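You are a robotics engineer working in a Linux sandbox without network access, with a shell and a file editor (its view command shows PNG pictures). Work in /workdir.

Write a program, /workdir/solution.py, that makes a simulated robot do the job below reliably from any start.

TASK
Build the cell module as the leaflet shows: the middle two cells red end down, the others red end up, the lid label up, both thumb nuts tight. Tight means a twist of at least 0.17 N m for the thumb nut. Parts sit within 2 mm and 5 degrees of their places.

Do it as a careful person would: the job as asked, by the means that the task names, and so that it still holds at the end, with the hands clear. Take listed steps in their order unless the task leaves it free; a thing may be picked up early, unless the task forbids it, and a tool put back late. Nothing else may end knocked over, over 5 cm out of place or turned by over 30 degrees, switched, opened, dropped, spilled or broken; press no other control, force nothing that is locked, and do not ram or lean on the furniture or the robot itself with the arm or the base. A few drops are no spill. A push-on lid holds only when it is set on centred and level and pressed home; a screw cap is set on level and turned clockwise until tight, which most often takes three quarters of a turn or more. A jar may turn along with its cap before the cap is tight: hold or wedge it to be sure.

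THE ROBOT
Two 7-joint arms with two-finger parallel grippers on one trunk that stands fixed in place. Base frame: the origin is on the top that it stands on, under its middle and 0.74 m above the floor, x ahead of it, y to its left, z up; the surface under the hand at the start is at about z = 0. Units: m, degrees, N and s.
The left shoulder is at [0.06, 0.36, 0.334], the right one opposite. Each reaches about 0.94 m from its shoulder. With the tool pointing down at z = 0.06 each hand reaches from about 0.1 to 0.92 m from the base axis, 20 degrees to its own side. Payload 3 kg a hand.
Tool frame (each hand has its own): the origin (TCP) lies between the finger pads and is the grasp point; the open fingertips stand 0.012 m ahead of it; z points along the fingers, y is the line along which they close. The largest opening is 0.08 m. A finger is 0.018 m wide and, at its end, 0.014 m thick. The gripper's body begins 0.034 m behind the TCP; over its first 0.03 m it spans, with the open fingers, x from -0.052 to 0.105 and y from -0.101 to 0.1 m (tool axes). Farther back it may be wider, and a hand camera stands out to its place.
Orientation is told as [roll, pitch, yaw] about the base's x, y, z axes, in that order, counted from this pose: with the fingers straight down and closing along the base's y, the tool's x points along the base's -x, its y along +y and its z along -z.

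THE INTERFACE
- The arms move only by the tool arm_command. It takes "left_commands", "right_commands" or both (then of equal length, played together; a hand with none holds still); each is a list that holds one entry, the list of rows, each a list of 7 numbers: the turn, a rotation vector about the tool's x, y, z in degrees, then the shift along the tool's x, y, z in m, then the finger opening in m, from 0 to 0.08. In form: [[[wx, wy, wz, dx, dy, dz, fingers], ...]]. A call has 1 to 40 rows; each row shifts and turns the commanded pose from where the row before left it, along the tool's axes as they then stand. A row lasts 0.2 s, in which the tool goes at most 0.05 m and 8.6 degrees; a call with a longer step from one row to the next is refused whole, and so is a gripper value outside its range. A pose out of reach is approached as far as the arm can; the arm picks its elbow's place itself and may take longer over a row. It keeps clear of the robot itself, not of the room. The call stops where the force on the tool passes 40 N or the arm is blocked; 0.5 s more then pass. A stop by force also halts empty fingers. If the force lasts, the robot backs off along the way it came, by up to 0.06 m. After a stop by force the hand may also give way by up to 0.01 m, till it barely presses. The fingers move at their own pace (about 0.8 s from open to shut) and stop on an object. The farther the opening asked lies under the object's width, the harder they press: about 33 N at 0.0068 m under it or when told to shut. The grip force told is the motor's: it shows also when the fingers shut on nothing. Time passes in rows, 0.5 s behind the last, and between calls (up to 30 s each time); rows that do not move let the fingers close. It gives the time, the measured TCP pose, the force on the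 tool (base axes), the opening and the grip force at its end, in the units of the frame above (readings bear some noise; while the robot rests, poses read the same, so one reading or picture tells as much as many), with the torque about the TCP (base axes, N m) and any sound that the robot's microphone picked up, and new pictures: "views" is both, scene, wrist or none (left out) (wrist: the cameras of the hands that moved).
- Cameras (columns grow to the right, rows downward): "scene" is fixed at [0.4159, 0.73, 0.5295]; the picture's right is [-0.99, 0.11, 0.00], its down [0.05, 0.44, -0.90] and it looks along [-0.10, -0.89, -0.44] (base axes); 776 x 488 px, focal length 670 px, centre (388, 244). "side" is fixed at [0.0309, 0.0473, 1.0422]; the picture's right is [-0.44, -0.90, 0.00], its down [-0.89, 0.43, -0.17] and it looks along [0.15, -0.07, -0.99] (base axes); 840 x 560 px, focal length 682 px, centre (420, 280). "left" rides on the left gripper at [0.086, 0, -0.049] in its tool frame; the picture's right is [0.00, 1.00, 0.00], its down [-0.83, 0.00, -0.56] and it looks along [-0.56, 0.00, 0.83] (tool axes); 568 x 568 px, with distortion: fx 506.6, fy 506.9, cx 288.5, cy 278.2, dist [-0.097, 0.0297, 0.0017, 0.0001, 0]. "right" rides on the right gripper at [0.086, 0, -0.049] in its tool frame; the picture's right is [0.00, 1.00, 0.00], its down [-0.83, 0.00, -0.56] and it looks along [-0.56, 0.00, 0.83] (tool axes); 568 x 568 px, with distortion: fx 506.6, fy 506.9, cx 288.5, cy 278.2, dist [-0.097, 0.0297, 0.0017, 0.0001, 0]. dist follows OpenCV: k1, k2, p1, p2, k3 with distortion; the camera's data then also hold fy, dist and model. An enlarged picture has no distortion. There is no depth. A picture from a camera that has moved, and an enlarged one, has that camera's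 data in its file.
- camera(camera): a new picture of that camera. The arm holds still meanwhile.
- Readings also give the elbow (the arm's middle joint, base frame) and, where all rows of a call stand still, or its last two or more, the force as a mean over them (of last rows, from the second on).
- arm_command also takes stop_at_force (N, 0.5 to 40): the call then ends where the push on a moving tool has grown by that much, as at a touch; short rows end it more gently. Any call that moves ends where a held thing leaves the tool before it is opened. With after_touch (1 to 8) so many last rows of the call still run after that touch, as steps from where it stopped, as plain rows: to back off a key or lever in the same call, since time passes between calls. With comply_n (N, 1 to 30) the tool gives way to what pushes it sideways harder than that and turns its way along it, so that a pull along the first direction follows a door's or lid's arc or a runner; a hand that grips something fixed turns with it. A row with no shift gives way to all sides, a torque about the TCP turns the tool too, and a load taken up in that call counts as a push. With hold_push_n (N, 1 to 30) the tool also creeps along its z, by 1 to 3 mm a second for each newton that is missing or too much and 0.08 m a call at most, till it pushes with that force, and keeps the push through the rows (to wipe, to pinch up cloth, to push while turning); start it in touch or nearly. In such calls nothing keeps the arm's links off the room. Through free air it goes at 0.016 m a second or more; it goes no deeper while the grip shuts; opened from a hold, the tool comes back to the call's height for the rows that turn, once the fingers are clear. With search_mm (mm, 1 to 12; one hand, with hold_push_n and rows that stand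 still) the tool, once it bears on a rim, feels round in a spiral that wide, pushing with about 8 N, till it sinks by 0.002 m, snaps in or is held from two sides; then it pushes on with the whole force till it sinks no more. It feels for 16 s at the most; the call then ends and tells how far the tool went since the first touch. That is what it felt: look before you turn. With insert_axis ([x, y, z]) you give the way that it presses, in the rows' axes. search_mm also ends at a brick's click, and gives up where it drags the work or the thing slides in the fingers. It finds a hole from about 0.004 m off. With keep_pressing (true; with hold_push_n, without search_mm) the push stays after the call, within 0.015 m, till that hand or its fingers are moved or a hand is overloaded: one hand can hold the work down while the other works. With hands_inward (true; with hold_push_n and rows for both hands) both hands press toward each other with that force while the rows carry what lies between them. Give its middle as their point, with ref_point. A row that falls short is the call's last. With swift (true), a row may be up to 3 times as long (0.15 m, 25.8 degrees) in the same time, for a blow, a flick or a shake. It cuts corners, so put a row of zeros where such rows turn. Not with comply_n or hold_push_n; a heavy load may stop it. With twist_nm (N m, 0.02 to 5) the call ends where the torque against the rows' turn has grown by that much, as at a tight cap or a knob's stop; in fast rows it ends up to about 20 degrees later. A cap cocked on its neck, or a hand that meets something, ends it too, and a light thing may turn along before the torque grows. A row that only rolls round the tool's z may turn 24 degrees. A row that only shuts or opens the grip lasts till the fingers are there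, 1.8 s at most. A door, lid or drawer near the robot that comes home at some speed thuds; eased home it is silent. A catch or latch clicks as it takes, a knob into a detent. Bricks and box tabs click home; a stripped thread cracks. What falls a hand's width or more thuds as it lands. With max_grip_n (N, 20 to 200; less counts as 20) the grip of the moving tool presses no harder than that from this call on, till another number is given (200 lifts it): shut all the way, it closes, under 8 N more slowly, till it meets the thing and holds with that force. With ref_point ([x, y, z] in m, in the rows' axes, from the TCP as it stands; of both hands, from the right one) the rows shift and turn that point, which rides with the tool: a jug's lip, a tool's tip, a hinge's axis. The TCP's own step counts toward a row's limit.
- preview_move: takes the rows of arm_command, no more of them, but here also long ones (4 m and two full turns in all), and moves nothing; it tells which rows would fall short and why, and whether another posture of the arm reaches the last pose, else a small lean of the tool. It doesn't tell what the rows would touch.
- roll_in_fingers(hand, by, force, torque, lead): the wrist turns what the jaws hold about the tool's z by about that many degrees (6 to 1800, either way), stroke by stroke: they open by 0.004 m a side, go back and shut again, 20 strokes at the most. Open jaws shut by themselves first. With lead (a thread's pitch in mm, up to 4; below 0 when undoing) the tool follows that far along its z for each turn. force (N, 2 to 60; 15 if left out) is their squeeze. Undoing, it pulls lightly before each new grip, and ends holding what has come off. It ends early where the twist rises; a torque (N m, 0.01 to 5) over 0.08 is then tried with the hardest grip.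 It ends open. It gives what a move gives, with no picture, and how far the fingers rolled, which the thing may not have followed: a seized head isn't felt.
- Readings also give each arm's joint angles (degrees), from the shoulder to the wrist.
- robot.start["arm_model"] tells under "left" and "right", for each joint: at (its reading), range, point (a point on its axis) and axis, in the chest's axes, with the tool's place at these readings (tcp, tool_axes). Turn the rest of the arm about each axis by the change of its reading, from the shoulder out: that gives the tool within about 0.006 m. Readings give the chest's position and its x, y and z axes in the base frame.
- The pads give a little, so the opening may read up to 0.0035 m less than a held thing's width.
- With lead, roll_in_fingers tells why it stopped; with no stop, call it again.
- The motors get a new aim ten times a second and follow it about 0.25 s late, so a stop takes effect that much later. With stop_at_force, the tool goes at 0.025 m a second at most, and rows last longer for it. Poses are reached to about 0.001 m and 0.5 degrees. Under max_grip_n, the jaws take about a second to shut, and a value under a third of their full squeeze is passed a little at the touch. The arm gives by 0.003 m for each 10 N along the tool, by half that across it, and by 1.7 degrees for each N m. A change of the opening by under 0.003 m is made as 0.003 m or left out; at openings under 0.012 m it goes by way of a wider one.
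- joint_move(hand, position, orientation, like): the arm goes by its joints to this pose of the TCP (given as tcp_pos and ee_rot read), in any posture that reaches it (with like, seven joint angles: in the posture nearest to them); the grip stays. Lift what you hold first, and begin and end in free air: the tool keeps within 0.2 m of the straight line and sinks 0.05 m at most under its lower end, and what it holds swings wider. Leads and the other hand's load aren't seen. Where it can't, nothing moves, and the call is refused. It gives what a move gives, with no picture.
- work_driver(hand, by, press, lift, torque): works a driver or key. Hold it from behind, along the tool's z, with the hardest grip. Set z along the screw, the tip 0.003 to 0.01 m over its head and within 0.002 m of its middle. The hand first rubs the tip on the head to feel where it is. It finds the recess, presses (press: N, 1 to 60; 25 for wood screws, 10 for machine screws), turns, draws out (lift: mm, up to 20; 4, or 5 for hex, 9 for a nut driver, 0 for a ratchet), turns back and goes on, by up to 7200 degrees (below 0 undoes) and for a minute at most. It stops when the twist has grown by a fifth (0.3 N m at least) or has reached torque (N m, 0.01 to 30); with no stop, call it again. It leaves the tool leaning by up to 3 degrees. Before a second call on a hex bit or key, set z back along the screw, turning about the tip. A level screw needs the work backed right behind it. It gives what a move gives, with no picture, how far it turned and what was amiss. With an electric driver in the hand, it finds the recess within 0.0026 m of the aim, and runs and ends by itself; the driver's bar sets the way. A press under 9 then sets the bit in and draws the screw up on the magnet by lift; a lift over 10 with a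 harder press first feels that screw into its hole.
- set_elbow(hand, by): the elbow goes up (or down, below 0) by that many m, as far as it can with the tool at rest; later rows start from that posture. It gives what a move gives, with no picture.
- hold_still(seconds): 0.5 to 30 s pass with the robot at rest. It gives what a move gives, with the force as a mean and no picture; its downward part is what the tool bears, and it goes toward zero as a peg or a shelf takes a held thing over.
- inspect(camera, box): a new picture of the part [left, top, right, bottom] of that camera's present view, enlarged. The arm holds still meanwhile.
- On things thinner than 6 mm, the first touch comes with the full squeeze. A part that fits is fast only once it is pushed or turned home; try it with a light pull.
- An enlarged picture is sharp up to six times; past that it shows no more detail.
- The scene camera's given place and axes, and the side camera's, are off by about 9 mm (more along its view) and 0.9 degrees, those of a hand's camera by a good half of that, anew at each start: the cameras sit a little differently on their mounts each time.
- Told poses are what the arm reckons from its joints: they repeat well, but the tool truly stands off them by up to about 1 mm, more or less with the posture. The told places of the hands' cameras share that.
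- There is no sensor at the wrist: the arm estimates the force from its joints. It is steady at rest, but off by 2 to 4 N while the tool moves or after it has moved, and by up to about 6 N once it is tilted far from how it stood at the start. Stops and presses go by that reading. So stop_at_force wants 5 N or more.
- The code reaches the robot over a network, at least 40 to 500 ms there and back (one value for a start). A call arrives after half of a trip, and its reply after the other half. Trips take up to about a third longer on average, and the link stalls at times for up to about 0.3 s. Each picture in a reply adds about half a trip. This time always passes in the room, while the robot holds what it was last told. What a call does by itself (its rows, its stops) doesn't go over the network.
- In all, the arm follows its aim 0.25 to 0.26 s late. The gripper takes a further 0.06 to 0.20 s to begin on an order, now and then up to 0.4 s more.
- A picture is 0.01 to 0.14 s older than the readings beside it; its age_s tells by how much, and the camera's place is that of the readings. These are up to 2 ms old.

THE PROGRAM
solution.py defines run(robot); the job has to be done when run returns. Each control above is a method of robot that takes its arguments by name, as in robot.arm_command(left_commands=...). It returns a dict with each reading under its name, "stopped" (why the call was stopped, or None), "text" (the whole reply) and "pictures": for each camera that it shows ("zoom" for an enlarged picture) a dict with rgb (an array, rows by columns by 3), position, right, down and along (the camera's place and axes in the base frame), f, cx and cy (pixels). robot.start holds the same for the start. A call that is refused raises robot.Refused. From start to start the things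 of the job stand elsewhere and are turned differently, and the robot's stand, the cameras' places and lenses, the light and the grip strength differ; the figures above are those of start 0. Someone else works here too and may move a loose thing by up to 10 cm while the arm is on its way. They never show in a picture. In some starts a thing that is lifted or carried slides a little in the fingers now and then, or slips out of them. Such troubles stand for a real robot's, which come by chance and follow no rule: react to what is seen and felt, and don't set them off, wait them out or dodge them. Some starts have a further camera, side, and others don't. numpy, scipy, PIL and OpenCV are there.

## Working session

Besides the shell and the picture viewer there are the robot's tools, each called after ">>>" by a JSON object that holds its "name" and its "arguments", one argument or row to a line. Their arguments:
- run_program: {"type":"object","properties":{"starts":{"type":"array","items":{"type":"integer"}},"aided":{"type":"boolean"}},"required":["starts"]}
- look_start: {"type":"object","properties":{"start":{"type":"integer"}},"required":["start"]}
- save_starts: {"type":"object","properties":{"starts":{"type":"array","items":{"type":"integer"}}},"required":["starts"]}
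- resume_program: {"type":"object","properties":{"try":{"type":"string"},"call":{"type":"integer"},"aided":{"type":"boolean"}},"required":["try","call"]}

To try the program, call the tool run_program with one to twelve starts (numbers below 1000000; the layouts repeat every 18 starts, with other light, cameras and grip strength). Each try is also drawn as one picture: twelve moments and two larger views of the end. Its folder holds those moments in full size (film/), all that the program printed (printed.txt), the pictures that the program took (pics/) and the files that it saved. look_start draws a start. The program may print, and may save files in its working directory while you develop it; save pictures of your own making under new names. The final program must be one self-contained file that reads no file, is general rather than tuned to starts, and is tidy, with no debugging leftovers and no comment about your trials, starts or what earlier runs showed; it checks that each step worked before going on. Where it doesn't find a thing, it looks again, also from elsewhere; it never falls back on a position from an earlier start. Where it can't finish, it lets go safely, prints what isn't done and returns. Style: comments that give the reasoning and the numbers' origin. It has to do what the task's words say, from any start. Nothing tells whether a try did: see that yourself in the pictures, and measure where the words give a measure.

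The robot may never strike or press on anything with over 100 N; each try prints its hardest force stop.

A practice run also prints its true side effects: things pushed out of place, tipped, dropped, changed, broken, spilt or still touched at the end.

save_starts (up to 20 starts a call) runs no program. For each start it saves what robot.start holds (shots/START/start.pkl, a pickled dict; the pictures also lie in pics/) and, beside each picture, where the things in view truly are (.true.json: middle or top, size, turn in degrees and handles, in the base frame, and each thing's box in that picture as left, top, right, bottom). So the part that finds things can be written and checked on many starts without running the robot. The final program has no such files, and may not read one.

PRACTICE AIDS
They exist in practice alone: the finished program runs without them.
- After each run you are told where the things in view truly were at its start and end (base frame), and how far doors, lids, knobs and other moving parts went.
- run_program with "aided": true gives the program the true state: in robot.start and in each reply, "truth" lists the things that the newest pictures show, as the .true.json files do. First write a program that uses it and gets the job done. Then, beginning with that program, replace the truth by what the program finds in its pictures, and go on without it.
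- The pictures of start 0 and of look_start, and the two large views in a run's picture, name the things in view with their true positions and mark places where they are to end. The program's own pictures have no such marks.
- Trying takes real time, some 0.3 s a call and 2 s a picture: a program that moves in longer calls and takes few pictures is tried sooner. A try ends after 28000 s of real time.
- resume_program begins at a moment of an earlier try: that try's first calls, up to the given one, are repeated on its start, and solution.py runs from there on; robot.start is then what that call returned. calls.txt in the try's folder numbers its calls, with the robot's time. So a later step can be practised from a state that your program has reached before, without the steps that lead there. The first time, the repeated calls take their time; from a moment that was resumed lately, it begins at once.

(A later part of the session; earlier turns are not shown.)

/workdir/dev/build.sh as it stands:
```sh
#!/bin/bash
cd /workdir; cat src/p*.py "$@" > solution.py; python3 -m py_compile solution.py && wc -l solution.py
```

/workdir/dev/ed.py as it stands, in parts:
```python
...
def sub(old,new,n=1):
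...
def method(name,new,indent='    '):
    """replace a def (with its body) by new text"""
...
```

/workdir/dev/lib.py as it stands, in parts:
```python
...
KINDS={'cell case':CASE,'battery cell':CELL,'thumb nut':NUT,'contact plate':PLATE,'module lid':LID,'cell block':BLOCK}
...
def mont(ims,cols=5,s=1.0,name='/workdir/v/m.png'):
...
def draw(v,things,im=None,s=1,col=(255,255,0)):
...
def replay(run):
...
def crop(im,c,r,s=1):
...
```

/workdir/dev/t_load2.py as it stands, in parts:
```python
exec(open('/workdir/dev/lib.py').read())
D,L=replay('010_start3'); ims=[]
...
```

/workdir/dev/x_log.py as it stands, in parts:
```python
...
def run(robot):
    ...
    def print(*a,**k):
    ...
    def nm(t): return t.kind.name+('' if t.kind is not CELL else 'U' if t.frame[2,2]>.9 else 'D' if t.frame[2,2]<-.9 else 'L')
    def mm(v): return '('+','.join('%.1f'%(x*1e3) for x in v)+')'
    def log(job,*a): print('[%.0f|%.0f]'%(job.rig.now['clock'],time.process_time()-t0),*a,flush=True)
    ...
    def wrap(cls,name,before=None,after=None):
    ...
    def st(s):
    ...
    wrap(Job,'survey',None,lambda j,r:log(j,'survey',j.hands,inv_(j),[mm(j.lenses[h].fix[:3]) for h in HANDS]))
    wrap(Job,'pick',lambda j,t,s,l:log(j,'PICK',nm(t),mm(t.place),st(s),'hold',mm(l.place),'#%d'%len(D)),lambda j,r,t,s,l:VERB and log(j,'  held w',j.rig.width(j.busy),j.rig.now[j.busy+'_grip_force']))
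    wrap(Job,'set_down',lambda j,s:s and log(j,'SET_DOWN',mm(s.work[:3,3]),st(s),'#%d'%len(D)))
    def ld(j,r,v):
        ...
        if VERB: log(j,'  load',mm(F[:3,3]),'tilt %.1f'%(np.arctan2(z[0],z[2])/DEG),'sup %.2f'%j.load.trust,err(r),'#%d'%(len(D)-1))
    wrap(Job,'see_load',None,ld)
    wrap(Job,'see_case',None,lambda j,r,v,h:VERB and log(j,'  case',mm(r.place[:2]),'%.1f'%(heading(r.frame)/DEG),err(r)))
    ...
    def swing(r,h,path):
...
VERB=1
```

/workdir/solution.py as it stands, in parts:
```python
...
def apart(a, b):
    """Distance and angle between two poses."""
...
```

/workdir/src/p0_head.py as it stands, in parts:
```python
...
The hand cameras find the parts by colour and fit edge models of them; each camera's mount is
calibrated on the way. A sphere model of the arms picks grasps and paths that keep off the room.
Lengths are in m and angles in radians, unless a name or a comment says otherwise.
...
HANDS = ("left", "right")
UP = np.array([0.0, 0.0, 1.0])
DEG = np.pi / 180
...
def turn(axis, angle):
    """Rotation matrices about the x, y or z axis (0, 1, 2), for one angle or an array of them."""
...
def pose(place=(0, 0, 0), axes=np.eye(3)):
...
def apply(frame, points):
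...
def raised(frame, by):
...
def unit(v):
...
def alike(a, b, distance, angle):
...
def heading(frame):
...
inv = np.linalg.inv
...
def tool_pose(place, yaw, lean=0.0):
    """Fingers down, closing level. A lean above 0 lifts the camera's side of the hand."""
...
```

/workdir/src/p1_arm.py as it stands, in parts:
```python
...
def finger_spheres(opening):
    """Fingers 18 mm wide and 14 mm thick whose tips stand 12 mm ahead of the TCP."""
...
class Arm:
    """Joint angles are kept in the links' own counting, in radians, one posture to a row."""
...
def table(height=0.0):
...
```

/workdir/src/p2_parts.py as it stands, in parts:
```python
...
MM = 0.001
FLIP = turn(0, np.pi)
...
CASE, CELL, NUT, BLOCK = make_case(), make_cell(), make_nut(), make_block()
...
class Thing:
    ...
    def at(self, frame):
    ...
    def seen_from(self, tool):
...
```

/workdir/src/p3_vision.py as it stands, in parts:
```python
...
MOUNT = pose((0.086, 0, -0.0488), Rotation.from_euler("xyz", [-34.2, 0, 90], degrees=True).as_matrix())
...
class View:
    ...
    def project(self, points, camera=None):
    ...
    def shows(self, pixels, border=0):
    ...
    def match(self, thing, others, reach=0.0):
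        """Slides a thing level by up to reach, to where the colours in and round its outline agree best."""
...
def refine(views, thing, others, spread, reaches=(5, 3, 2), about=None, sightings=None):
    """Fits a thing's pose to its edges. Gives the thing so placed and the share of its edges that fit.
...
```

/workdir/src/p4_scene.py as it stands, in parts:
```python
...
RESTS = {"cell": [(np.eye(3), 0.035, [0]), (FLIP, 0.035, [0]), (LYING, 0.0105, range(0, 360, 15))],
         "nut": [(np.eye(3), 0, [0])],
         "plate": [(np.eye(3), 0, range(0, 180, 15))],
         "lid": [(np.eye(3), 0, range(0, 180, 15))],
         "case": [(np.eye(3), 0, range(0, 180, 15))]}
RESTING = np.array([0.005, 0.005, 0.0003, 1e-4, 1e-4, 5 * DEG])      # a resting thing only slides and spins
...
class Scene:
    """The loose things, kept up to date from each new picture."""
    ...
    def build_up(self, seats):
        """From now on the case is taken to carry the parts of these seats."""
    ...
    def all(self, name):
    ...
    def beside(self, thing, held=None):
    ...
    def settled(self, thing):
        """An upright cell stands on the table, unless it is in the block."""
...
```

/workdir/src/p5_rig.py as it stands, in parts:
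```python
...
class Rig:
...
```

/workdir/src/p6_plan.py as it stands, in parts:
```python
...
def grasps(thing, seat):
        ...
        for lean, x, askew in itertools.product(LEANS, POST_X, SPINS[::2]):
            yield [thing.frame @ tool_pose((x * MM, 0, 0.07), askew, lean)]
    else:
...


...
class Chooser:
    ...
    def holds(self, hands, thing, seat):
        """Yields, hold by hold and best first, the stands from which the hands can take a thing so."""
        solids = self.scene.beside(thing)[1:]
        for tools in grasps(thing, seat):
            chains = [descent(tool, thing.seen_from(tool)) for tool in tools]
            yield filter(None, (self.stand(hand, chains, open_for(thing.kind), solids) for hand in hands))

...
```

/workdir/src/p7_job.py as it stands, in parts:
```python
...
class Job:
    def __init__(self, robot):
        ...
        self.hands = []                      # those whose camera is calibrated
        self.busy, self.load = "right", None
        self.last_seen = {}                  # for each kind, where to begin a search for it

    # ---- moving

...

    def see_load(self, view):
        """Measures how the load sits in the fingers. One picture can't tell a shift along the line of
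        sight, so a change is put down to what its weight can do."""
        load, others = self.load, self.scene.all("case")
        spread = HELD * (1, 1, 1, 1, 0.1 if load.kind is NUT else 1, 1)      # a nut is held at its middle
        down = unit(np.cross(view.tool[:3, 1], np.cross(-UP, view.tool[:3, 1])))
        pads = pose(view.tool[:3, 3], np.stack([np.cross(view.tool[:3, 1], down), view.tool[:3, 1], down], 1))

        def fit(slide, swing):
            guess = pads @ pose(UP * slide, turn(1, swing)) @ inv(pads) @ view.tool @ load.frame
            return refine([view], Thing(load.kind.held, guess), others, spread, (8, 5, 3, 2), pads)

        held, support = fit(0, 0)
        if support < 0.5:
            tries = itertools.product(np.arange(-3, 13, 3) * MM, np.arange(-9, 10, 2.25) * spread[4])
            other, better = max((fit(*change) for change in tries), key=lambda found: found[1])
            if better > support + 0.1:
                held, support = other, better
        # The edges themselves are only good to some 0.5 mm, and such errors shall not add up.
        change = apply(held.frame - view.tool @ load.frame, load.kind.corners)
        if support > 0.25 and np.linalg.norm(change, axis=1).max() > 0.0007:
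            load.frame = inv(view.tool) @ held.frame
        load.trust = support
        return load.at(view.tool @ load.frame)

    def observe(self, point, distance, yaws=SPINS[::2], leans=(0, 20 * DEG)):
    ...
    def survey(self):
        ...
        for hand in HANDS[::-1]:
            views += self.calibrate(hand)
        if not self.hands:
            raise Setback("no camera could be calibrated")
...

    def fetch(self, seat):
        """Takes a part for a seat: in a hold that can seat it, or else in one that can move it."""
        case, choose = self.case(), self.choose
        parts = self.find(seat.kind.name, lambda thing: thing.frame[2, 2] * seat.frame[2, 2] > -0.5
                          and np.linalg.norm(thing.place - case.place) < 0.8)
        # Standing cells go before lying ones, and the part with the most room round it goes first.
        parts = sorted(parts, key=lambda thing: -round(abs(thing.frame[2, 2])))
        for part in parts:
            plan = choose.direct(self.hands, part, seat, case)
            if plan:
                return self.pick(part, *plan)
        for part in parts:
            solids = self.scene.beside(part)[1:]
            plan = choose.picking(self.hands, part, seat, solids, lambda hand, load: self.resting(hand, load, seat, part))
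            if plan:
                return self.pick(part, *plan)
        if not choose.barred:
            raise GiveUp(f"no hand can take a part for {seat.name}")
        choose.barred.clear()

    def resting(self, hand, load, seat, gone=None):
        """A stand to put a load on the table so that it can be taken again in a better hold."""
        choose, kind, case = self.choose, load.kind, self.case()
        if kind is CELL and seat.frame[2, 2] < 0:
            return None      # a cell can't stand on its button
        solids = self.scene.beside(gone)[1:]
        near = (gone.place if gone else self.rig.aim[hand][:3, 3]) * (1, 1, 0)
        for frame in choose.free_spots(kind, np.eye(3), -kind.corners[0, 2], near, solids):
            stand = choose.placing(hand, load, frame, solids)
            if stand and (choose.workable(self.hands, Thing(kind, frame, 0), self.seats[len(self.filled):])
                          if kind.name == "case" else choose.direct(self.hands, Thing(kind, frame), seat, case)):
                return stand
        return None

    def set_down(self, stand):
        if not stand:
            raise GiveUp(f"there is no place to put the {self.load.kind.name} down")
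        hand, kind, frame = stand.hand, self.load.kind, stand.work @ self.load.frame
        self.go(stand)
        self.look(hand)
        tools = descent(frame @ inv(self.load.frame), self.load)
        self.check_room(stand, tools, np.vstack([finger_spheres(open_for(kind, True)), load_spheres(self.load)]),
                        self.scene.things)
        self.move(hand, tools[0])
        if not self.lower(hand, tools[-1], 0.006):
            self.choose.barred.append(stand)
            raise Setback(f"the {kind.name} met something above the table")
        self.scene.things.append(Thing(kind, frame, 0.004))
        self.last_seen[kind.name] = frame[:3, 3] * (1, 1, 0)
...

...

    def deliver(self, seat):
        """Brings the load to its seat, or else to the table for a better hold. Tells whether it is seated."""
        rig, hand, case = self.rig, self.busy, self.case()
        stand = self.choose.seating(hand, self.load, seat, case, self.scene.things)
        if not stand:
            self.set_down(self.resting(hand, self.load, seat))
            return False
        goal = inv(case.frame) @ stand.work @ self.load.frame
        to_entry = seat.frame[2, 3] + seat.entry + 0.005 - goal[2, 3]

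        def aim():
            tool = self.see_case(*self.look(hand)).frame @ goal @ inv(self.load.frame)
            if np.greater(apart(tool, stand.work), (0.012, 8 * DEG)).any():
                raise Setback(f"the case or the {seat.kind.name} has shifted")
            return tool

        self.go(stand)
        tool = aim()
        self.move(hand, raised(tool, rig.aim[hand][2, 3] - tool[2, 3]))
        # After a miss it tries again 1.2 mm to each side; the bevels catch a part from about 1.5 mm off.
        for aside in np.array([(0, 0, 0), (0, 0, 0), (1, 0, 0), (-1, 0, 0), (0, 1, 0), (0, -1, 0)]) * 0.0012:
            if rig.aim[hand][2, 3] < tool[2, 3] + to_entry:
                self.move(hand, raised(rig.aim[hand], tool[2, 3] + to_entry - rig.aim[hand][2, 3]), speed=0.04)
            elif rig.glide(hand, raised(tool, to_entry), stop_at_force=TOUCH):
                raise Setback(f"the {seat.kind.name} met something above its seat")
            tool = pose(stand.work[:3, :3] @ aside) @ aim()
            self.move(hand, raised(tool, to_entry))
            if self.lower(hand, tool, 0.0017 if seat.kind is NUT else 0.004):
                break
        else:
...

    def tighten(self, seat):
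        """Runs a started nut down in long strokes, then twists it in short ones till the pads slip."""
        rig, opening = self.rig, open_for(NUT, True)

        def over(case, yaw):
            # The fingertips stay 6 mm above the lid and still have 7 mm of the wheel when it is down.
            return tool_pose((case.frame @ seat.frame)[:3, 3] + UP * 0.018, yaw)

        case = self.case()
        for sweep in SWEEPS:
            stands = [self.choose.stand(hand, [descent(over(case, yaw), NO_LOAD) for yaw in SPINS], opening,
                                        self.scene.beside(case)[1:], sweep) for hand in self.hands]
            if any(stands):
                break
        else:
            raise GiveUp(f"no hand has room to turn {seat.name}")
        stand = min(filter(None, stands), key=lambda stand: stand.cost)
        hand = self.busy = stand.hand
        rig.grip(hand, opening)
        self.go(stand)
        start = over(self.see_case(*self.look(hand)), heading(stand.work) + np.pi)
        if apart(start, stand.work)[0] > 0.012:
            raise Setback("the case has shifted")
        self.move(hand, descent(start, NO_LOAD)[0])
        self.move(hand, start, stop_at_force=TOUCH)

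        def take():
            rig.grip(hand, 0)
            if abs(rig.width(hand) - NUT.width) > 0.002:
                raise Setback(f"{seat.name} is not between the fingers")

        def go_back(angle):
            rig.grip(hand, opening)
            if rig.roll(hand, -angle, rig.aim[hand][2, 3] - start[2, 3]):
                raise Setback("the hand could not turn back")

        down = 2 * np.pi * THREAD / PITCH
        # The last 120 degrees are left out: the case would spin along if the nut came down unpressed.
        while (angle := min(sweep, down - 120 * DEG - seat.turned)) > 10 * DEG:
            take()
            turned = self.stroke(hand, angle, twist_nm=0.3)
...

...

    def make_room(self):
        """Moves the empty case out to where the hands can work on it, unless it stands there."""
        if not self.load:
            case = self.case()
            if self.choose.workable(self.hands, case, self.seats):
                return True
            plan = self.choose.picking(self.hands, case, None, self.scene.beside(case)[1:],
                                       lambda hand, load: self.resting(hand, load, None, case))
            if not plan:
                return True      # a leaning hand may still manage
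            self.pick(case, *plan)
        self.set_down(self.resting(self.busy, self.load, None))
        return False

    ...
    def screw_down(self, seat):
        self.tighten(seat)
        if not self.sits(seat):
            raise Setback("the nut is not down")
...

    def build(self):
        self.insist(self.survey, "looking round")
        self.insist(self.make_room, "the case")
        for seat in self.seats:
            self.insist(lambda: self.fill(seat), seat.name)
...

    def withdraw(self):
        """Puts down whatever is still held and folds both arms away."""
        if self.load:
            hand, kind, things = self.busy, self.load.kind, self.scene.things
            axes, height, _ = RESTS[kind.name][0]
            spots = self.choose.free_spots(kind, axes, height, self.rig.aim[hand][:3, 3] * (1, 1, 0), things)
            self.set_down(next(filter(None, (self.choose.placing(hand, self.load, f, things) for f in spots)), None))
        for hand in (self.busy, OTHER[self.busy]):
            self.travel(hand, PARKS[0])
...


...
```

```bash
cd /workdir && cat > /tmp/e3.py <<'EOF'
exec(open('/workdir/dev/ed.py').read())
sub("tool_pose((x * MM, 0, 0.07), askew, lean)","tool_pose((x * MM, 0, 0.075), askew, lean)")
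sub('''        solids = self.scene.beside(thing)[1:]
        for tools in grasps(thing, seat):
''','''        solids = self.scene.beside(thing)[1:] + [replace(thing, error=0)] * (thing.kind.name == "case")
        for tools in grasps(thing, seat):
''')
method('see_load','''
    def see_load(self, view):
        """Measures how the load sits in the fingers. One picture can't tell a shift along the line of
        sight, so a change is put down to what its weight can do: a slide down and a swing."""
        load, others = self.load, self.scene.all("case")
        down = unit(np.cross(view.tool[:3, 1], np.cross(-UP, view.tool[:3, 1])))
        pads = pose(view.tool[:3, 3], np.stack([np.cross(view.tool[:3, 1], down), view.tool[:3, 1], down], 1))

        def fit(slide, swing, spread):
            guess = pads @ pose(UP * slide, turn(1, swing)) @ inv(pads) @ view.tool @ load.frame
            held, support = refine([view], Thing(load.kind.held, guess), others, spread, (8, 5, 3, 2), pads)
            return held.frame, support * view.match(load.at(held.frame), others).score ** 2

        # The edges are only good to some 0.5 mm, so a change has to fit clearly better to be believed.
        frame, worth = fit(0, 0, HELD * (1, 1, 0.1, 1, 0.1, 1))
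        tries = itertools.product(np.arange(0, 13, 3) * MM, np.arange(-24, 25, 6) * DEG)
        for changes in ([(0, 0)], tries):
            if worth < 0.6:
                other, better = max((fit(*change, HELD) for change in changes), key=lambda found: found[1])
                if better > 1.15 * worth + 0.03:
                    frame, worth = other, better
                    load.frame = inv(view.tool) @ frame
        load.trust = worth
        return load.at(view.tool @ load.frame)
''')
sub('''            views += self.calibrate(hand)
''','''            views += self.calibrate(hand, [view for view in views if view.lens is self.lenses[hand]])
''')
method('calibrate','''
    def calibrate(self, hand, round_views):
        """Fits a camera's mount to views of one large part from several sides, and gives those views.

        The fit is best where the part stood, so that is put on the tool's axis, where the work will be.
        The far views from the look round give the lever that fixes the camera's heading.
        """
        scene, lens = self.scene, self.lenses[hand]
        for target in scene.all("case")[:1] + scene.all("plate")[:1] + scene.all("lid")[:1]:
            middle, stands = apply(target.frame, target.kind.corners).mean(0), []
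            for side, distance in zip(SPINS[::6], (0.22, 0.28, 0.22, 0.28)):
                on_axis = np.arccos(MOUNT[2, 2]) - np.arcsin(MOUNT[0, 3] / distance)
                yaws = side + SPINS[:3] - SPINS[1]
                stands.append(self.choose.viewpoint([hand], middle, distance, yaws, (0,), on_axis)
                              or self.choose.viewpoint([hand], middle, distance, yaws)
                              or self.choose.viewpoint([hand], middle, 0.34, side + SPINS[:5] - SPINS[2]))
            stands, near = sorted(filter(None, stands), key=lambda stand: stand.q[6]), []
            for stand in stands if len(stands) > 2 else []:
                with contextlib.suppress(NoWay):
                    self.go(stand)
                    near.append(self.snap(hand))
            views, sightings = [], []
            for view in near + [view for view in round_views if view.shows(view.project(middle), 60)]:
                # An uncalibrated camera misjudges the height too.
                seen = scene.home_in(view, target, [scene.robot], 0.03).thing
                seen, support = refine([view], seen, [scene.robot], SEATED * 4, (12, 8, 5, 3, 2))
                if support > 0.35:
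                    views.append(view)
                    sightings.append(seen)
            if len(set(near) & set(views)) > 2 and refine(views, target, [scene.robot], RESTING * (3, 3, 1, 1, 1, 1),
                                                          (2, 3, 2, 2), sightings=sightings)[1] > 0.5:
                self.hands.append(hand)
                return near
            lens.fix = np.zeros(6)
            for view in round_views:
                view.aim()
        return []
''')
method('pick','''
    def take(self, thing, stand):
        """Closes the fingers on a thing where it lies."""
        rig, hand, load = self.rig, stand.hand, thing.seen_from(stand.work)
        planned, self.busy = thing.frame, hand
        self.last_seen[thing.kind.name] = thing.place * (1, 1, 0)
        rig.grip(hand, open_for(thing.kind))
        self.go(stand)
        self.look(hand)
        if thing not in self.scene.things or np.linalg.norm(thing.place - planned[:3, 3]) > 0.012:
            raise Setback(f"the {thing.kind.name} is not where it was")
        tools = descent(thing.frame @ inv(load.frame), load)
        self.check_room(stand, tools, finger_spheres(open_for(thing.kind)), self.scene.beside(thing)[1:])
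        self.move(hand, tools[0])
        if rig.glide(hand, tools[-1], stop_at_force=TOUCH) and rig.tool(hand)[2, 3] > tools[-1][2, 3] + 0.003:
            self.choose.barred.append(stand)
            raise Setback(f"the fingers met something on the way to the {thing.kind.name}")
        self.load, self.origin = load, thing.frame
        self.scene.things.remove(thing)
        rig.grip(hand, 0)
        self.check_hold()

    def pick(self, thing, stand):
        self.take(thing, stand)
        self.rise(stand.hand)
        self.check_hold()

    def drag(self, thing, stand, way):
        """Slides a thing over the table. It stops short, with no harm, if it runs into something."""
        self.take(thing, stand)
        try:
            self.rig.glide(stand.hand, *way[1:] @ inv(self.load.frame), stop_at_force=2 * TOUCH)
        finally:
            self.leave()
''')
sub('''    def fetch(self, seat):''','''    def leave(self):
        """Lets go of a load that rests on something, and looks how it stands."""
        kind, frame = self.load.kind, self.rig.tool(self.busy) @ self.load.frame
        axes, height, _ = max(RESTS[kind.name], key=lambda rest: rest[0][2] @ frame[2, :3])
        frame = pose((*frame[:2, 3], height), turn(2, heading(frame @ pose(axes=axes.T))) @ axes)
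        self.scene.things.append(self.scene.settled(Thing(kind, frame, 0.004)))
        self.last_seen[kind.name] = frame[:3, 3] * (1, 1, 0)
        self.let_go()
        self.look(self.busy)

    def fetch(self, seat):''')
method('fetch','''
    def fetch(self, seat):
        """Takes a part for a seat. If no hold on it can seat it, it is first moved to where one can."""
        case, choose = self.case(), self.choose
        parts = self.find(seat.kind.name, lambda thing: thing.frame[2, 2] * seat.frame[2, 2] > -0.5
                          and np.linalg.norm(thing.place - case.place) < 0.8)
        # Standing cells go before lying ones, which can serve either way up.
        parts = sorted(parts, key=lambda thing: -round(abs(thing.frame[2, 2])))
        for part in parts:
            if stand := choose.direct(self.hands, part, seat, case):
                return self.pick(part, stand)
        for part in parts:
            if part.kind is not CELL and (plan := choose.dragging(
                    self.hands, part, lambda moved: choose.direct(self.hands, moved, seat, case, part))):
                return self.drag(part, *plan)
            if stand := choose.picking(self.hands, part, seat, lambda hand, load: self.resting(hand, load, seat, part)):
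                return self.pick(part, stand)
        if not choose.barred:
            raise GiveUp(f"no hand can take a part for {seat.name}")
        choose.barred.clear()
''')
method('resting','''
    def resting(self, hand, load, seat, gone=None):
        """A stand to put a load on the table so that it can be taken again in a hold that seats it."""
        choose, kind, case = self.choose, load.kind, self.case()
        if kind is CELL and seat.frame[2, 2] < 0:
            return None      # a cell can't stand on its button
        solids, near = self.scene.beside(gone)[1:], gone.frame if gone else self.origin
        for frame in choose.free_spots(Thing(kind, pose((*near[:2, 3], -kind.corners[0, 2]))), solids):
            stand = choose.placing(hand, load, frame, solids)
            if stand and choose.direct(self.hands, Thing(kind, frame, 0), seat, case, gone):
                return stand
        return None

    def put_back(self):
        """Returns the load to where it was taken from, or else to any free spot."""
        load, things = self.load, self.scene.things
        around = [thing for thing in things if thing.kind is not BLOCK]
        stand = self.choose.placing(self.busy, load, self.origin, around)
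        height = RESTS[load.kind.name][0][1] if abs(self.origin[2, 2]) > 0.9 else self.origin[2, 3]
        for frame in self.choose.free_spots(load.at(raised(self.origin, height - self.origin[2, 3])), things):
            stand = stand or self.choose.placing(self.busy, load, frame, things)
        if not stand:
            raise GiveUp(f"there is no place to put the {load.kind.name} down")
        self.set_down(stand)
''')
method('set_down','''
    def set_down(self, stand):
        hand, kind, frame = stand.hand, self.load.kind, stand.work @ self.load.frame
        self.go(stand)
        self.look(hand)
        tools = descent(frame @ inv(self.load.frame), self.load)
        self.check_room(stand, tools, np.vstack([finger_spheres(open_for(kind, True)), load_spheres(self.load)]),
                        [thing for thing in self.scene.things if thing.kind is not BLOCK])
        self.move(hand, tools[0])
        if not self.lower(hand, tools[-1], 0.006):
            self.choose.barred.append(stand)
            raise Setback(f"the {kind.name} met something above the table")
        self.leave()
''')
method('deliver','''
    def deliver(self, seat):
        """Brings the load to its seat, or else to the table for a better hold. Tells whether it is seated."""
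        rig, hand, case = self.rig, self.busy, self.case()
        stand = self.choose.seating(hand, self.load, seat, case, self.scene.things)
        if not stand:
            stand = self.resting(hand, self.load, seat)
            self.set_down(stand) if stand else self.put_back()
            return False
        goal = inv(case.frame) @ stand.work @ self.load.frame
        self.go(stand)
        # After a miss it tries again 1.2 mm to each side; the bevels catch a part from about 1.5 mm off.
        for aside in np.array([(0, 0, 0), (0, 0, 0), (1, 0, 0), (-1, 0, 0), (0, 1, 0), (0, -1, 0)]) * 0.0012:
            self.rise(hand)
            tool = self.see_case(*self.look(hand)).frame @ goal @ inv(self.load.frame) @ pose(aside)
            if not alike(tool, stand.work, 0.012, 8 * DEG):
                raise Setback(f"the case or the {seat.kind.name} has shifted")
            self.move(hand, descent(tool, self.load)[0])
            if self.lower(hand, tool, 0.0017 if seat.kind is NUT else 0.004):
                break
        else:
            self.choose.barred.append(stand)
            raise Setback(f"{seat.name} does not go in")
        if seat.kind is NUT:
            seat.turned = self.stroke(hand, stand.sweep)
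        self.scene.build_up([*self.filled, seat])
        self.let_go()
        return True
''')
method('tighten','''
    def tighten(self, seat):
        """Runs a started nut down in long strokes, then twists it in short ones till the pads slip."""
        rig, opening = self.rig, open_for(NUT, True)

        def over(case, yaw):
            # The fingertips stay 6 mm above the lid and still have 7 mm of the wheel when it is down.
            return tool_pose((case.frame @ seat.frame)[:3, 3] + UP * 0.018, yaw)

        case = self.case()
        for sweep in SWEEPS:
            stands = [self.choose.stand(hand, [descent(over(case, yaw), NO_LOAD) for yaw in SPINS], opening,
                                        self.scene.beside(case)[1:], turning(sweep)) for hand in self.hands]
            if any(stands):
                break
        else:
            raise GiveUp(f"no hand has room to turn {seat.name}")
        stand = min(filter(None, stands), key=lambda stand: stand.cost)
        hand = self.busy = stand.hand
        rig.grip(hand, opening)
        self.go(stand)
        start = over(self.see_case(*self.look(hand)), heading(stand.work) + np.pi)
        if not alike(start, stand.work, 0.012, 8 * DEG):
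            raise Setback("the case has shifted")
        self.move(hand, descent(start, NO_LOAD)[0])
        self.move(hand, start, stop_at_force=TOUCH)

        def wind(angle, press=0.0, **options):
            """One stroke and the way back. Gives the twist that the fingers bore at its end."""
            rig.grip(hand, 0)
            if abs(rig.width(hand) - NUT.width) > 0.002:
                raise Setback(f"{seat.name} is not between the fingers")
            if press:
                self.move(hand, raised(start, -press))
            turned = self.stroke(hand, angle, **options)
            seat.turned += turned
            twist, lag = rig.twist(hand), heading(rig.tool(hand))
            rig.grip(hand, opening)
            twist, lag = twist - rig.twist(hand), lag - heading(rig.tool(hand))
            self.note = (twist, lag / DEG, rig.twist(hand))
            self.move(hand, raised(rig.aim[hand], start[2, 3] - rig.aim[hand][2, 3]))
            if rig.roll(hand, -turned):
                raise Setback("the hand could not turn back")
            self.wound(self.note)
            return twist

        down = 2 * np.pi * THREAD / PITCH
        # The last turn is left out: the case would spin along if the nut came down unpressed.
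        while (angle := min(sweep, down - 2 * np.pi - seat.turned)) > 20 * DEG:
            wind(angle)
        firm = 0
        while seat.turned < down + 6 * np.pi:
            # 4.5 mm against the arm's give make a push of 13 N, under which the case grips the table.
            firm += wind(min(sweep, 60 * DEG), 0.0045) > TIGHT
            if firm > 2:
                return self.rise(hand)
        raise Setback(f"{seat.name} does not come tight")

    def wound(self, note):
        pass
''')
method('make_room','''
    def make_room(self):
        """Drags the case out to where the hands can work on it, unless it stands there."""
        case, seats = self.case(), self.seats[len(self.done):]
        if alike(case.frame, self.good_place, 0.01, 5 * DEG):
            return
        self.good_place = case.frame
        if not self.choose.workable(self.hands, case, seats):
            # Without a plan, a leaning hand may still manage.
            if plan := self.choose.dragging(self.hands, case, lambda moved: self.choose.workable(self.hands, moved, seats)):
                self.good_place = np.eye(4)
                self.drag(case, *plan)
''')
sub('''        if not self.load:
            self.fetch(seat)
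''','''        if not self.load:
            self.make_room()
            self.fetch(seat)
''')
sub('''        self.insist(self.make_room, "the case")
''','')
sub('''        self.tighten(seat)
''','''        self.make_room()
        self.tighten(seat)
''')
sub('''        if self.load:
            hand, kind, things = self.busy, self.load.kind, self.scene.things
            axes, height, _ = RESTS[kind.name][0]
            spots = self.choose.free_spots(kind, axes, height, self.rig.aim[hand][:3, 3] * (1, 1, 0), things)
            self.set_down(next(filter(None, (self.choose.placing(hand, self.load, f, things) for f in spots)), None))
''','''        if self.load:
            self.put_back()
''')
sub('''        self.busy, self.load = "right", None
''','''        self.busy, self.load = "right", None
        self.origin = np.eye(4)              # where the load was taken from
        self.good_place = np.eye(4)          # where the case stood when the room round it was last checked
''')
s=open('/workdir/dev/x_log.py').read()
s=s.replace("""wrap(Job,'pick',lambda j,t,s,l:log(j,'PICK',nm(t),mm(t.place),st(s),'hold',mm(l.place),'#%d'%len(D)),lambda j,r,t,s,l:VERB and log(j,'  held w',j.rig.width(j.busy),j.rig.now[j.busy+'_grip_force']))""",
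"""wrap(Job,'take',lambda j,t,s:log(j,'PICK',nm(t),mm(t.place),st(s),'hold',mm(t.seen_from(s.work).place),'#%d'%len(D)),lambda j,r,t,s:VERB and log(j,'  held w',j.rig.width(j.busy),j.rig.now[j.busy+'_grip_force']))
    wrap(Job,'drag',lambda j,t,s,w:log(j,'DRAG',nm(t),mm(w[-1][:2,3]),'%.0f -> %.0f'%(heading(w[0])/DEG,heading(w[-1])/DEG)))
    wrap(Job,'wound',lambda j,n:log(j,'  wound twist %.2f lag %.1f base %.2f'%n))""")
open('/workdir/dev/x_log.py','w').write(s)
EOF
python3 /tmp/e3.py && dev/build.sh dev/x_log.py && cat > dev/t_load3.py <<'EOF'
exec(open('/workdir/dev/lib.py').read())
D,L=replay(sys.argv[1]); KN={v.name:k for k,v in KINDS.items()}
class J: pass
j=J(); j.scene=Scene({h:Arm(h,start(0)) for h in HANDS},None); j.load=None
for i,d in enumerate(D):
    if not d['L']: j.load=None; continue
    if not j.load: j.load=d['L']; print()
    if d['L'].kind is CASE or (d['L'].kind is CELL and d['tool'][2,3]<.15): continue
    j.scene.things=d['T']; t0=time.time(); r=Job.see_load(j,d['v']); F=j.load.frame; z=F[:3,2]*np.sign(F[2,2]); c=apply(r.frame,r.kind.corners).mean(0)
    x=min((x for x in d['truth'] if x['name']==KN[r.kind.name]),key=lambda x:np.linalg.norm(c-x['centre']))
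    e=(c-x['centre'])@d['v'].tool[:3,:3]*1e3
    print('#%d %s w%.2f x%.1f z%.1f tilt %.1f (%.0f/%d) err %.1f %.1f %.1f %.1fs|'%(i,r.kind.name,j.load.trust,F[0,3]*1e3,F[2,3]*1e3,np.arctan2(z[0],z[2])/DEG,np.arccos(abs(r.frame[2,2]))/DEG,min(x['tilt'],180-x['tilt']),*e,time.time()-t0),end=' ')
EOF
for r in 012_start3 010_start3 012_start7; do python3 dev/t_load3.py $r; done
```

```text
2091 solution.py

#19 cell w0.53 x0.0 z28.0 tilt -0.0 (0/0) err 1.3 -0.6 -0.0 0.5s| 
#23 cell w0.55 x0.0 z28.0 tilt -0.0 (0/0) err 0.1 0.4 0.1 0.5s| 
#27 cell w0.52 x0.0 z28.0 tilt -0.0 (0/0) err 0.6 -0.2 0.4 0.6s| 
#31 cell w0.74 x0.0 z30.3 tilt 0.0 (0/0) err 0.8 0.7 0.5 0.6s| #33 cell w0.64 x0.0 z30.3 tilt 0.0 (10/10) err 1.3 0.2 0.0 0.0s| #34 cell w0.78 x0.0 z30.3 tilt 0.0 (1/1) err 0.4 0.6 0.0 0.0s| 
#38 cell w0.45 x0.0 z28.0 tilt -0.0 (0/1) err 0.8 -0.1 -0.5 0.6s| #40 cell w0.50 x0.1 z28.2 tilt 0.1 (14/14) err 0.6 1.3 -0.4 0.6s| #41 cell w0.52 x0.1 z28.2 tilt 0.1 (2/2) err 0.9 -0.1 0.4 0.6s| #42 cell w0.72 x0.1 z28.3 tilt 0.0 (5/5) err 1.1 0.2 0.5 0.6s| #43 cell w0.78 x0.1 z28.3 tilt 0.0 (5/5) err 0.9 -0.3 -0.2 0.0s| #44 cell w0.83 x0.1 z28.3 tilt 0.0 (5/5) err 0.9 0.2 -0.1 0.0s| 
#48 cell w0.61 x0.0 z28.0 tilt 0.0 (0/1) err 0.2 0.2 -0.6 0.0s| 
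#52 plate w0.52 x-0.0 z13.5 tilt -0.0 (0/0) err 0.8 0.2 0.2 1.3s| #53 plate w0.45 x-0.0 z13.5 tilt -0.0 (0/0) err 0.8 -0.3 0.3 1.3s| 
#56 lid w0.41 x0.7 z18.9 tilt -1.9 (2/1) err -0.7 -0.2 0.2 1.1s| #57 lid w0.44 x0.7 z18.9 tilt -1.9 (0/1) err -0.7 -0.4 0.2 1.2s| 
#60 nut w0.36 x-0.7 z13.6 tilt -3.0 (3/0) err -0.3 0.8 0.6 0.7s| #61 nut w0.41 x-0.7 z13.6 tilt -3.0 (3/0) err -0.7 0.6 0.3 0.8s| 
#19 cell w0.72 x0.0 z28.0 tilt -0.0 (0/0) err 0.3 -0.9 -0.0 0.0s| 
#23 cell w0.61 x0.1 z28.0 tilt 0.2 (0/1) err -0.4 -0.9 -0.2 0.0s| 
#27 cell w0.70 x-0.0 z28.0 tilt 0.0 (0/0) err 0.7 -0.4 0.2 0.0s| #32 cell w0.83 x0.7 z27.8 tilt 1.3 (1/1) err 0.2 0.6 0.1 0.0s| #33 cell w0.69 x0.7 z27.8 tilt 1.3 (4/4) err 0.6 0.4 0.4 0.0s| 
#38 cell w0.78 x0.0 z29.6 tilt -0.1 (0/0) err 0.7 -0.2 0.0 0.6s| 
#42 cell w0.64 x0.0 z28.0 tilt -0.0 (0/0) err 0.4 0.4 0.2 0.0s| 
#49 cell w0.86 x-0.0 z28.0 tilt 0.0 (0/0) err 0.3 0.6 0.5 0.0s| #53 cell w0.78 x-0.0 z28.0 tilt 0.0 (5/5) err 0.4 0.5 0.4 0.0s| #54 cell w0.79 x-0.0 z28.0 tilt 0.0 (0/0) err 0.3 0.7 -0.1 0.0s| #58 cell w0.77 x-0.0 z28.0 tilt 0.0 (12/12) err 1.4 -0.3 0.0 0.0s| 
#65 plate w0.66 x-14.9 z14.5 tilt 2.5 (2/3) err 0.3 0.9 0.1 0.1s| 
#68 plate w0.54 x-13.3 z17.0 tilt 8.3 (8/8) err 0.2 -0.4 -0.6 1.3s| #69 plate w0.55 x-13.3 z17.0 tilt 8.3 (1/0) err -0.0 -0.3 -0.7 1.3s| 
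#72 lid w0.45 x0.0 z13.5 tilt 0.0 (0/0) err -0.1 -0.2 0.2 1.1s| #73 lid w0.42 x0.0 z13.5 tilt 0.0 (1/1) err -0.4 -0.1 0.1 1.1s| 
#76 nut w0.41 x-0.7 z13.1 tilt -2.9 (3/0) err -0.6 0.5 0.0 0.6s| #77 nut w0.44 x-0.7 z13.1 tilt -2.9 (7/4) err -1.1 0.9 0.2 0.8s| 
#82 nut w0.43 x-0.6 z13.3 tilt -2.7 (3/0) err -0.9 0.7 0.3 0.6s| #83 nut w0.47 x-0.6 z13.3 tilt -2.7 (6/3) err -1.4 0.7 0.3 0.7s| #84 nut w0.28 x-0.6 z13.3 tilt -2.7 (12/9) err -0.4 0.0 0.2 0.4s| 
#87 nut w0.46 x0.0 z13.5 tilt 0.0 (0/0) err -0.2 0.6 -0.1 0.8s| #88 nut w0.56 x0.0 z13.5 tilt 0.0 (1/1) err -0.4 0.6 0.2 0.9s| #89 nut w0.52 x0.0 z13.5 tilt 0.0 (1/0) err -0.5 0.2 0.6 0.9s| #90 nut w0.26 x0.0 z13.5 tilt 0.0 (2/0) err -0.6 0.6 0.3 0.9s| 
#19 cell w0.46 x0.0 z28.0 tilt 0.0 (0/0) err 0.5 -0.4 -0.0 0.4s| 
#23 cell w0.44 x-0.0 z28.0 tilt -0.0 (0/0) err -0.8 0.0 -0.4 0.4s| 
#27 cell w0.72 x4.9 z27.6 tilt 10.0 (0/0) err 0.5 0.3 -1.0 0.0s| 
#31 cell w0.75 x0.0 z28.0 tilt 0.0 (0/0) err 0.2 0.5 0.2 0.0s| 
#35 cell w0.57 x0.2 z28.5 tilt 0.3 (0/0) err 0.3 0.9 0.1 0.5s| 
#39 cell w0.67 x0.2 z28.0 tilt 0.3 (0/0) err 0.5 -0.4 0.2 0.0s| 
#43 plate w0.53 x-43.4 z25.7 tilt 13.3 (3/3) err 0.7 0.9 -0.5 0.9s| 
```

```bash
cd /workdir && cat > /tmp/n.py <<'EOF'
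exec(open('/workdir/dev/lib.py').read())
ims=[]
for run,idx in (('012_start3',[60]),('010_start3',[76,87])):
  D,L=replay(run)
  for i in idx:
    d=D[i]; v=d['v']; F=v.tool@pose((0,0,.0135),FLIP); s=4
    im=draw(v,[Thing(NUT.held,F)],s=s,col=(0,255,255))
    ims.append(crop(im,v.project(F[:3,3]+(0,0,.007)),80,s))
mont(ims,3,.8)
EOF
rm -f v/m.png; python3 /tmp/n.py
```

```text
(no output)
```

View /workdir/v/m.png

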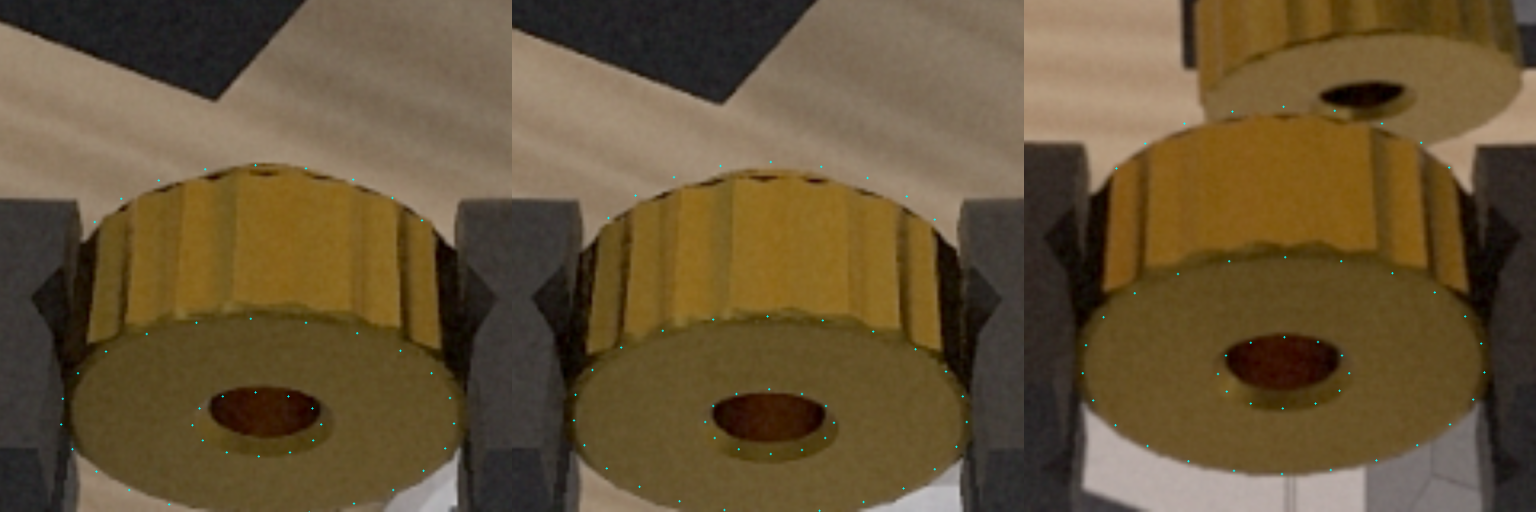

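```bash
cd /workdir && for z in 3.5 3.8; do sed -i -E "s/held.ring\(0, 0, 11.6, 3\.[0-9], /held.ring(0, 0, 11.6, $z, /" src/p2_parts.py; for r in 012_start3 010_start3; do python3 dev/t_load3.py $r | grep nut | cut -c1-200; done; echo; done
```

```text
#60 nut w0.50 x-0.7 z13.7 tilt -2.9 (3/0) err -0.3 0.8 0.6 0.6s| #61 nut w0.48 x-0.7 z13.7 tilt -2.9 (3/0) err -0.7 0.6 0.3 0.8s| 
#76 nut w0.46 x-0.7 z13.1 tilt -2.8 (3/0) err -0.6 0.5 0.1 0.6s| #77 nut w0.44 x-0.7 z13.1 tilt -2.8 (7/4) err -1.1 0.9 0.2 0.7s| 
#82 nut w0.38 x-0.7 z13.3 tilt -2.8 (3/0) err -0.9 0.6 0.3 0.5s| #83 nut w0.46 x-0.7 z13.3 tilt -2.8 (6/3) err -1.4 0.7 0.3 0.7s| #84 nut w0.36 x-0.8 z13.2 tilt -3.3 (13/9) err -0.5 -0.0 0.2 0.4s| 
#87 nut w0.46 x0.0 z13.5 tilt 0.0 (0/0) err -0.2 0.6 -0.1 0.7s| #88 nut w0.52 x0.0 z13.5 tilt 0.0 (1/1) err -0.4 0.6 0.2 0.8s| #89 nut w0.40 x0.0 z13.5 tilt 0.0 (1/0) err -0.5 0.2 0.6 0.9s| #90 nut w0

#60 nut w0.36 x0.0 z13.5 tilt -0.0 (0/0) err 0.1 0.7 0.4 0.6s| #61 nut w0.36 x-0.8 z13.7 tilt -2.9 (3/0) err -0.7 0.7 0.3 0.7s| 
#76 nut w0.51 x-0.6 z13.1 tilt -3.0 (3/0) err -0.5 0.6 0.0 0.6s| #77 nut w0.47 x-0.6 z13.1 tilt -3.0 (7/4) err -1.0 0.9 0.2 0.8s| 
#82 nut w0.45 x-0.5 z13.3 tilt -2.7 (3/0) err -0.8 0.6 0.3 0.6s| #83 nut w0.36 x-0.5 z13.3 tilt -2.7 (6/3) err -1.3 0.7 0.3 0.8s| #84 nut w0.36 x-0.5 z13.3 tilt -2.7 (12/9) err -0.3 0.0 0.2 0.4s| 
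#87 nut w0.47 x-0.5 z13.7 tilt -2.0 (2/0) err -0.4 0.6 0.0 0.8s| #88 nut w0.44 x-0.5 z13.7 tilt -2.0 (2/1) err -0.6 0.6 0.4 0.9s| #89 nut w0.42 x-0.5 z13.7 tilt -2.0 (1/0) err -0.8 0.2 0.8 0.9s| #90 n
```

```bash
cd /workdir && sed -i -E "s/held.ring\(0, 0, 11.6, 3\.[0-9], /held.ring(0, 0, 11.6, 3.5, /" src/p2_parts.py && cat > /tmp/e4.py <<'EOF'
exec(open('/workdir/dev/ed.py').read())
sub('''        tries = itertools.product(np.arange(0, 13, 3) * MM, np.arange(-24, 25, 6) * DEG)
        for changes in ([(0, 0)], tries):
            if worth < 0.6:
                other, better = max((fit(*change, HELD) for change in changes), key=lambda found: found[1])
                if better > 1.15 * worth + 0.03:
                    frame, worth = other, better
                    load.frame = inv(view.tool) @ frame
''','''        for swings, spread in (([0], HELD * (1, 1, 1, 1, 0.03, 1)), (np.arange(-24, 25, 6) * DEG, HELD)):
            if worth < 0.6:
                tries = itertools.product(np.arange(0, 13, 3) * MM, swings)
                other, better = max((fit(*change, spread) for change in tries), key=lambda found: found[1])
                # On a thing as small as a nut, that much edge error feigns a swing of up to 5 degrees.
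                feigned = load.kind is NUT and len(swings) > 1 and apart(other, frame)[1] < 5 * DEG
                if better > 1.15 * worth + 0.03 and not feigned:
                    frame, worth = other, better
                    load.frame = inv(view.tool) @ frame
''')
sub("frame, worth = fit(0, 0, HELD * (1, 1, 0.1, 1, 0.1, 1))","frame, worth = fit(0, 0, HELD * (1, 1, 0.1, 1, 0.03, 1))")
EOF
python3 /tmp/e4.py; for r in 012_start3 010_start3; do python3 dev/t_load3.py $r | cut -c1-130 | tail -7; done; dev/build.sh dev/x_log.py; python3 -m pyflakes solution.py 2>/dev/null | head
```

```text
#27 cell w0.53 x0.0 z28.0 tilt -0.0 (0/0) err 0.6 -0.2 0.4 0.5s| 
#31 cell w0.60 x0.1 z30.3 tilt 0.0 (0/0) err 0.8 0.6 0.5 0.1s| #33 cell w0.67 x0.1 z30.3 tilt 0.0 (10/10) err 1.3 0.1 0.0 0.0s| #3
#38 cell w0.38 x0.0 z28.0 tilt -0.0 (0/1) err 0.8 -0.1 -0.5 0.5s| #40 cell w0.50 x0.1 z28.2 tilt 0.1 (14/14) err 0.6 1.3 -0.4 0.5s
#48 cell w0.69 x0.0 z28.4 tilt 0.1 (0/1) err 0.2 0.3 -0.2 0.6s| 
#52 plate w0.54 x-0.0 z13.5 tilt -0.0 (0/0) err 0.8 0.2 0.2 1.2s| #53 plate w0.45 x-0.0 z13.5 tilt -0.0 (0/0) err 0.8 -0.3 0.3 1.2
#56 lid w0.31 x1.0 z20.3 tilt -0.0 (0/1) err -0.6 -0.1 1.6 1.0s| #57 lid w0.37 x1.3 z19.8 tilt -0.0 (2/1) err -0.3 -0.2 1.0 1.2s| 
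#60 nut w0.29 x0.0 z13.5 tilt -0.0 (0/0) err 0.1 0.7 0.4 0.7s| #61 nut w0.28 x0.0 z13.5 tilt -0.0 (0/0) err -0.3 0.5 0.1 0.9s| 
#49 cell w0.86 x-0.0 z28.0 tilt 0.0 (0/0) err 0.3 0.6 0.5 0.0s| #53 cell w0.85 x-0.0 z28.0 tilt 0.0 (5/5) err 0.4 0.5 0.4 0.0s| #5
#65 plate w0.68 x-15.1 z14.6 tilt 2.4 (2/3) err 0.1 0.8 0.2 0.9s| 
#68 plate w0.57 x-13.2 z16.9 tilt 8.4 (8/8) err 0.3 -0.4 -0.6 1.1s| #69 plate w0.59 x-13.2 z16.9 tilt 8.4 (1/0) err 0.1 -0.3 -0.8 
#72 lid w0.51 x0.1 z13.4 tilt -0.0 (0/0) err 0.0 -0.1 0.0 0.9s| #73 lid w0.46 x0.1 z13.4 tilt -0.0 (1/1) err -0.2 0.1 -0.0 1.1s| 
#76 nut w0.36 x0.0 z13.5 tilt 0.0 (0/0) err -0.3 0.5 0.4 0.6s| #77 nut w0.38 x0.0 z13.0 tilt -0.0 (4/4) err -0.7 0.9 0.1 0.7s| 
#82 nut w0.33 x0.0 z13.5 tilt -0.0 (0/0) err -0.6 0.7 0.6 0.6s| #83 nut w0.22 x0.0 z13.5 tilt -0.0 (3/3) err -1.1 0.7 0.5 0.7s| #8
#87 nut w0.52 x0.2 z13.3 tilt -0.0 (0/0) err -0.1 0.6 -0.4 0.8s| #88 nut w0.56 x0.2 z13.3 tilt -0.0 (1/1) err -0.2 0.6 0.0 1.0s| #
2093 solution.py
```

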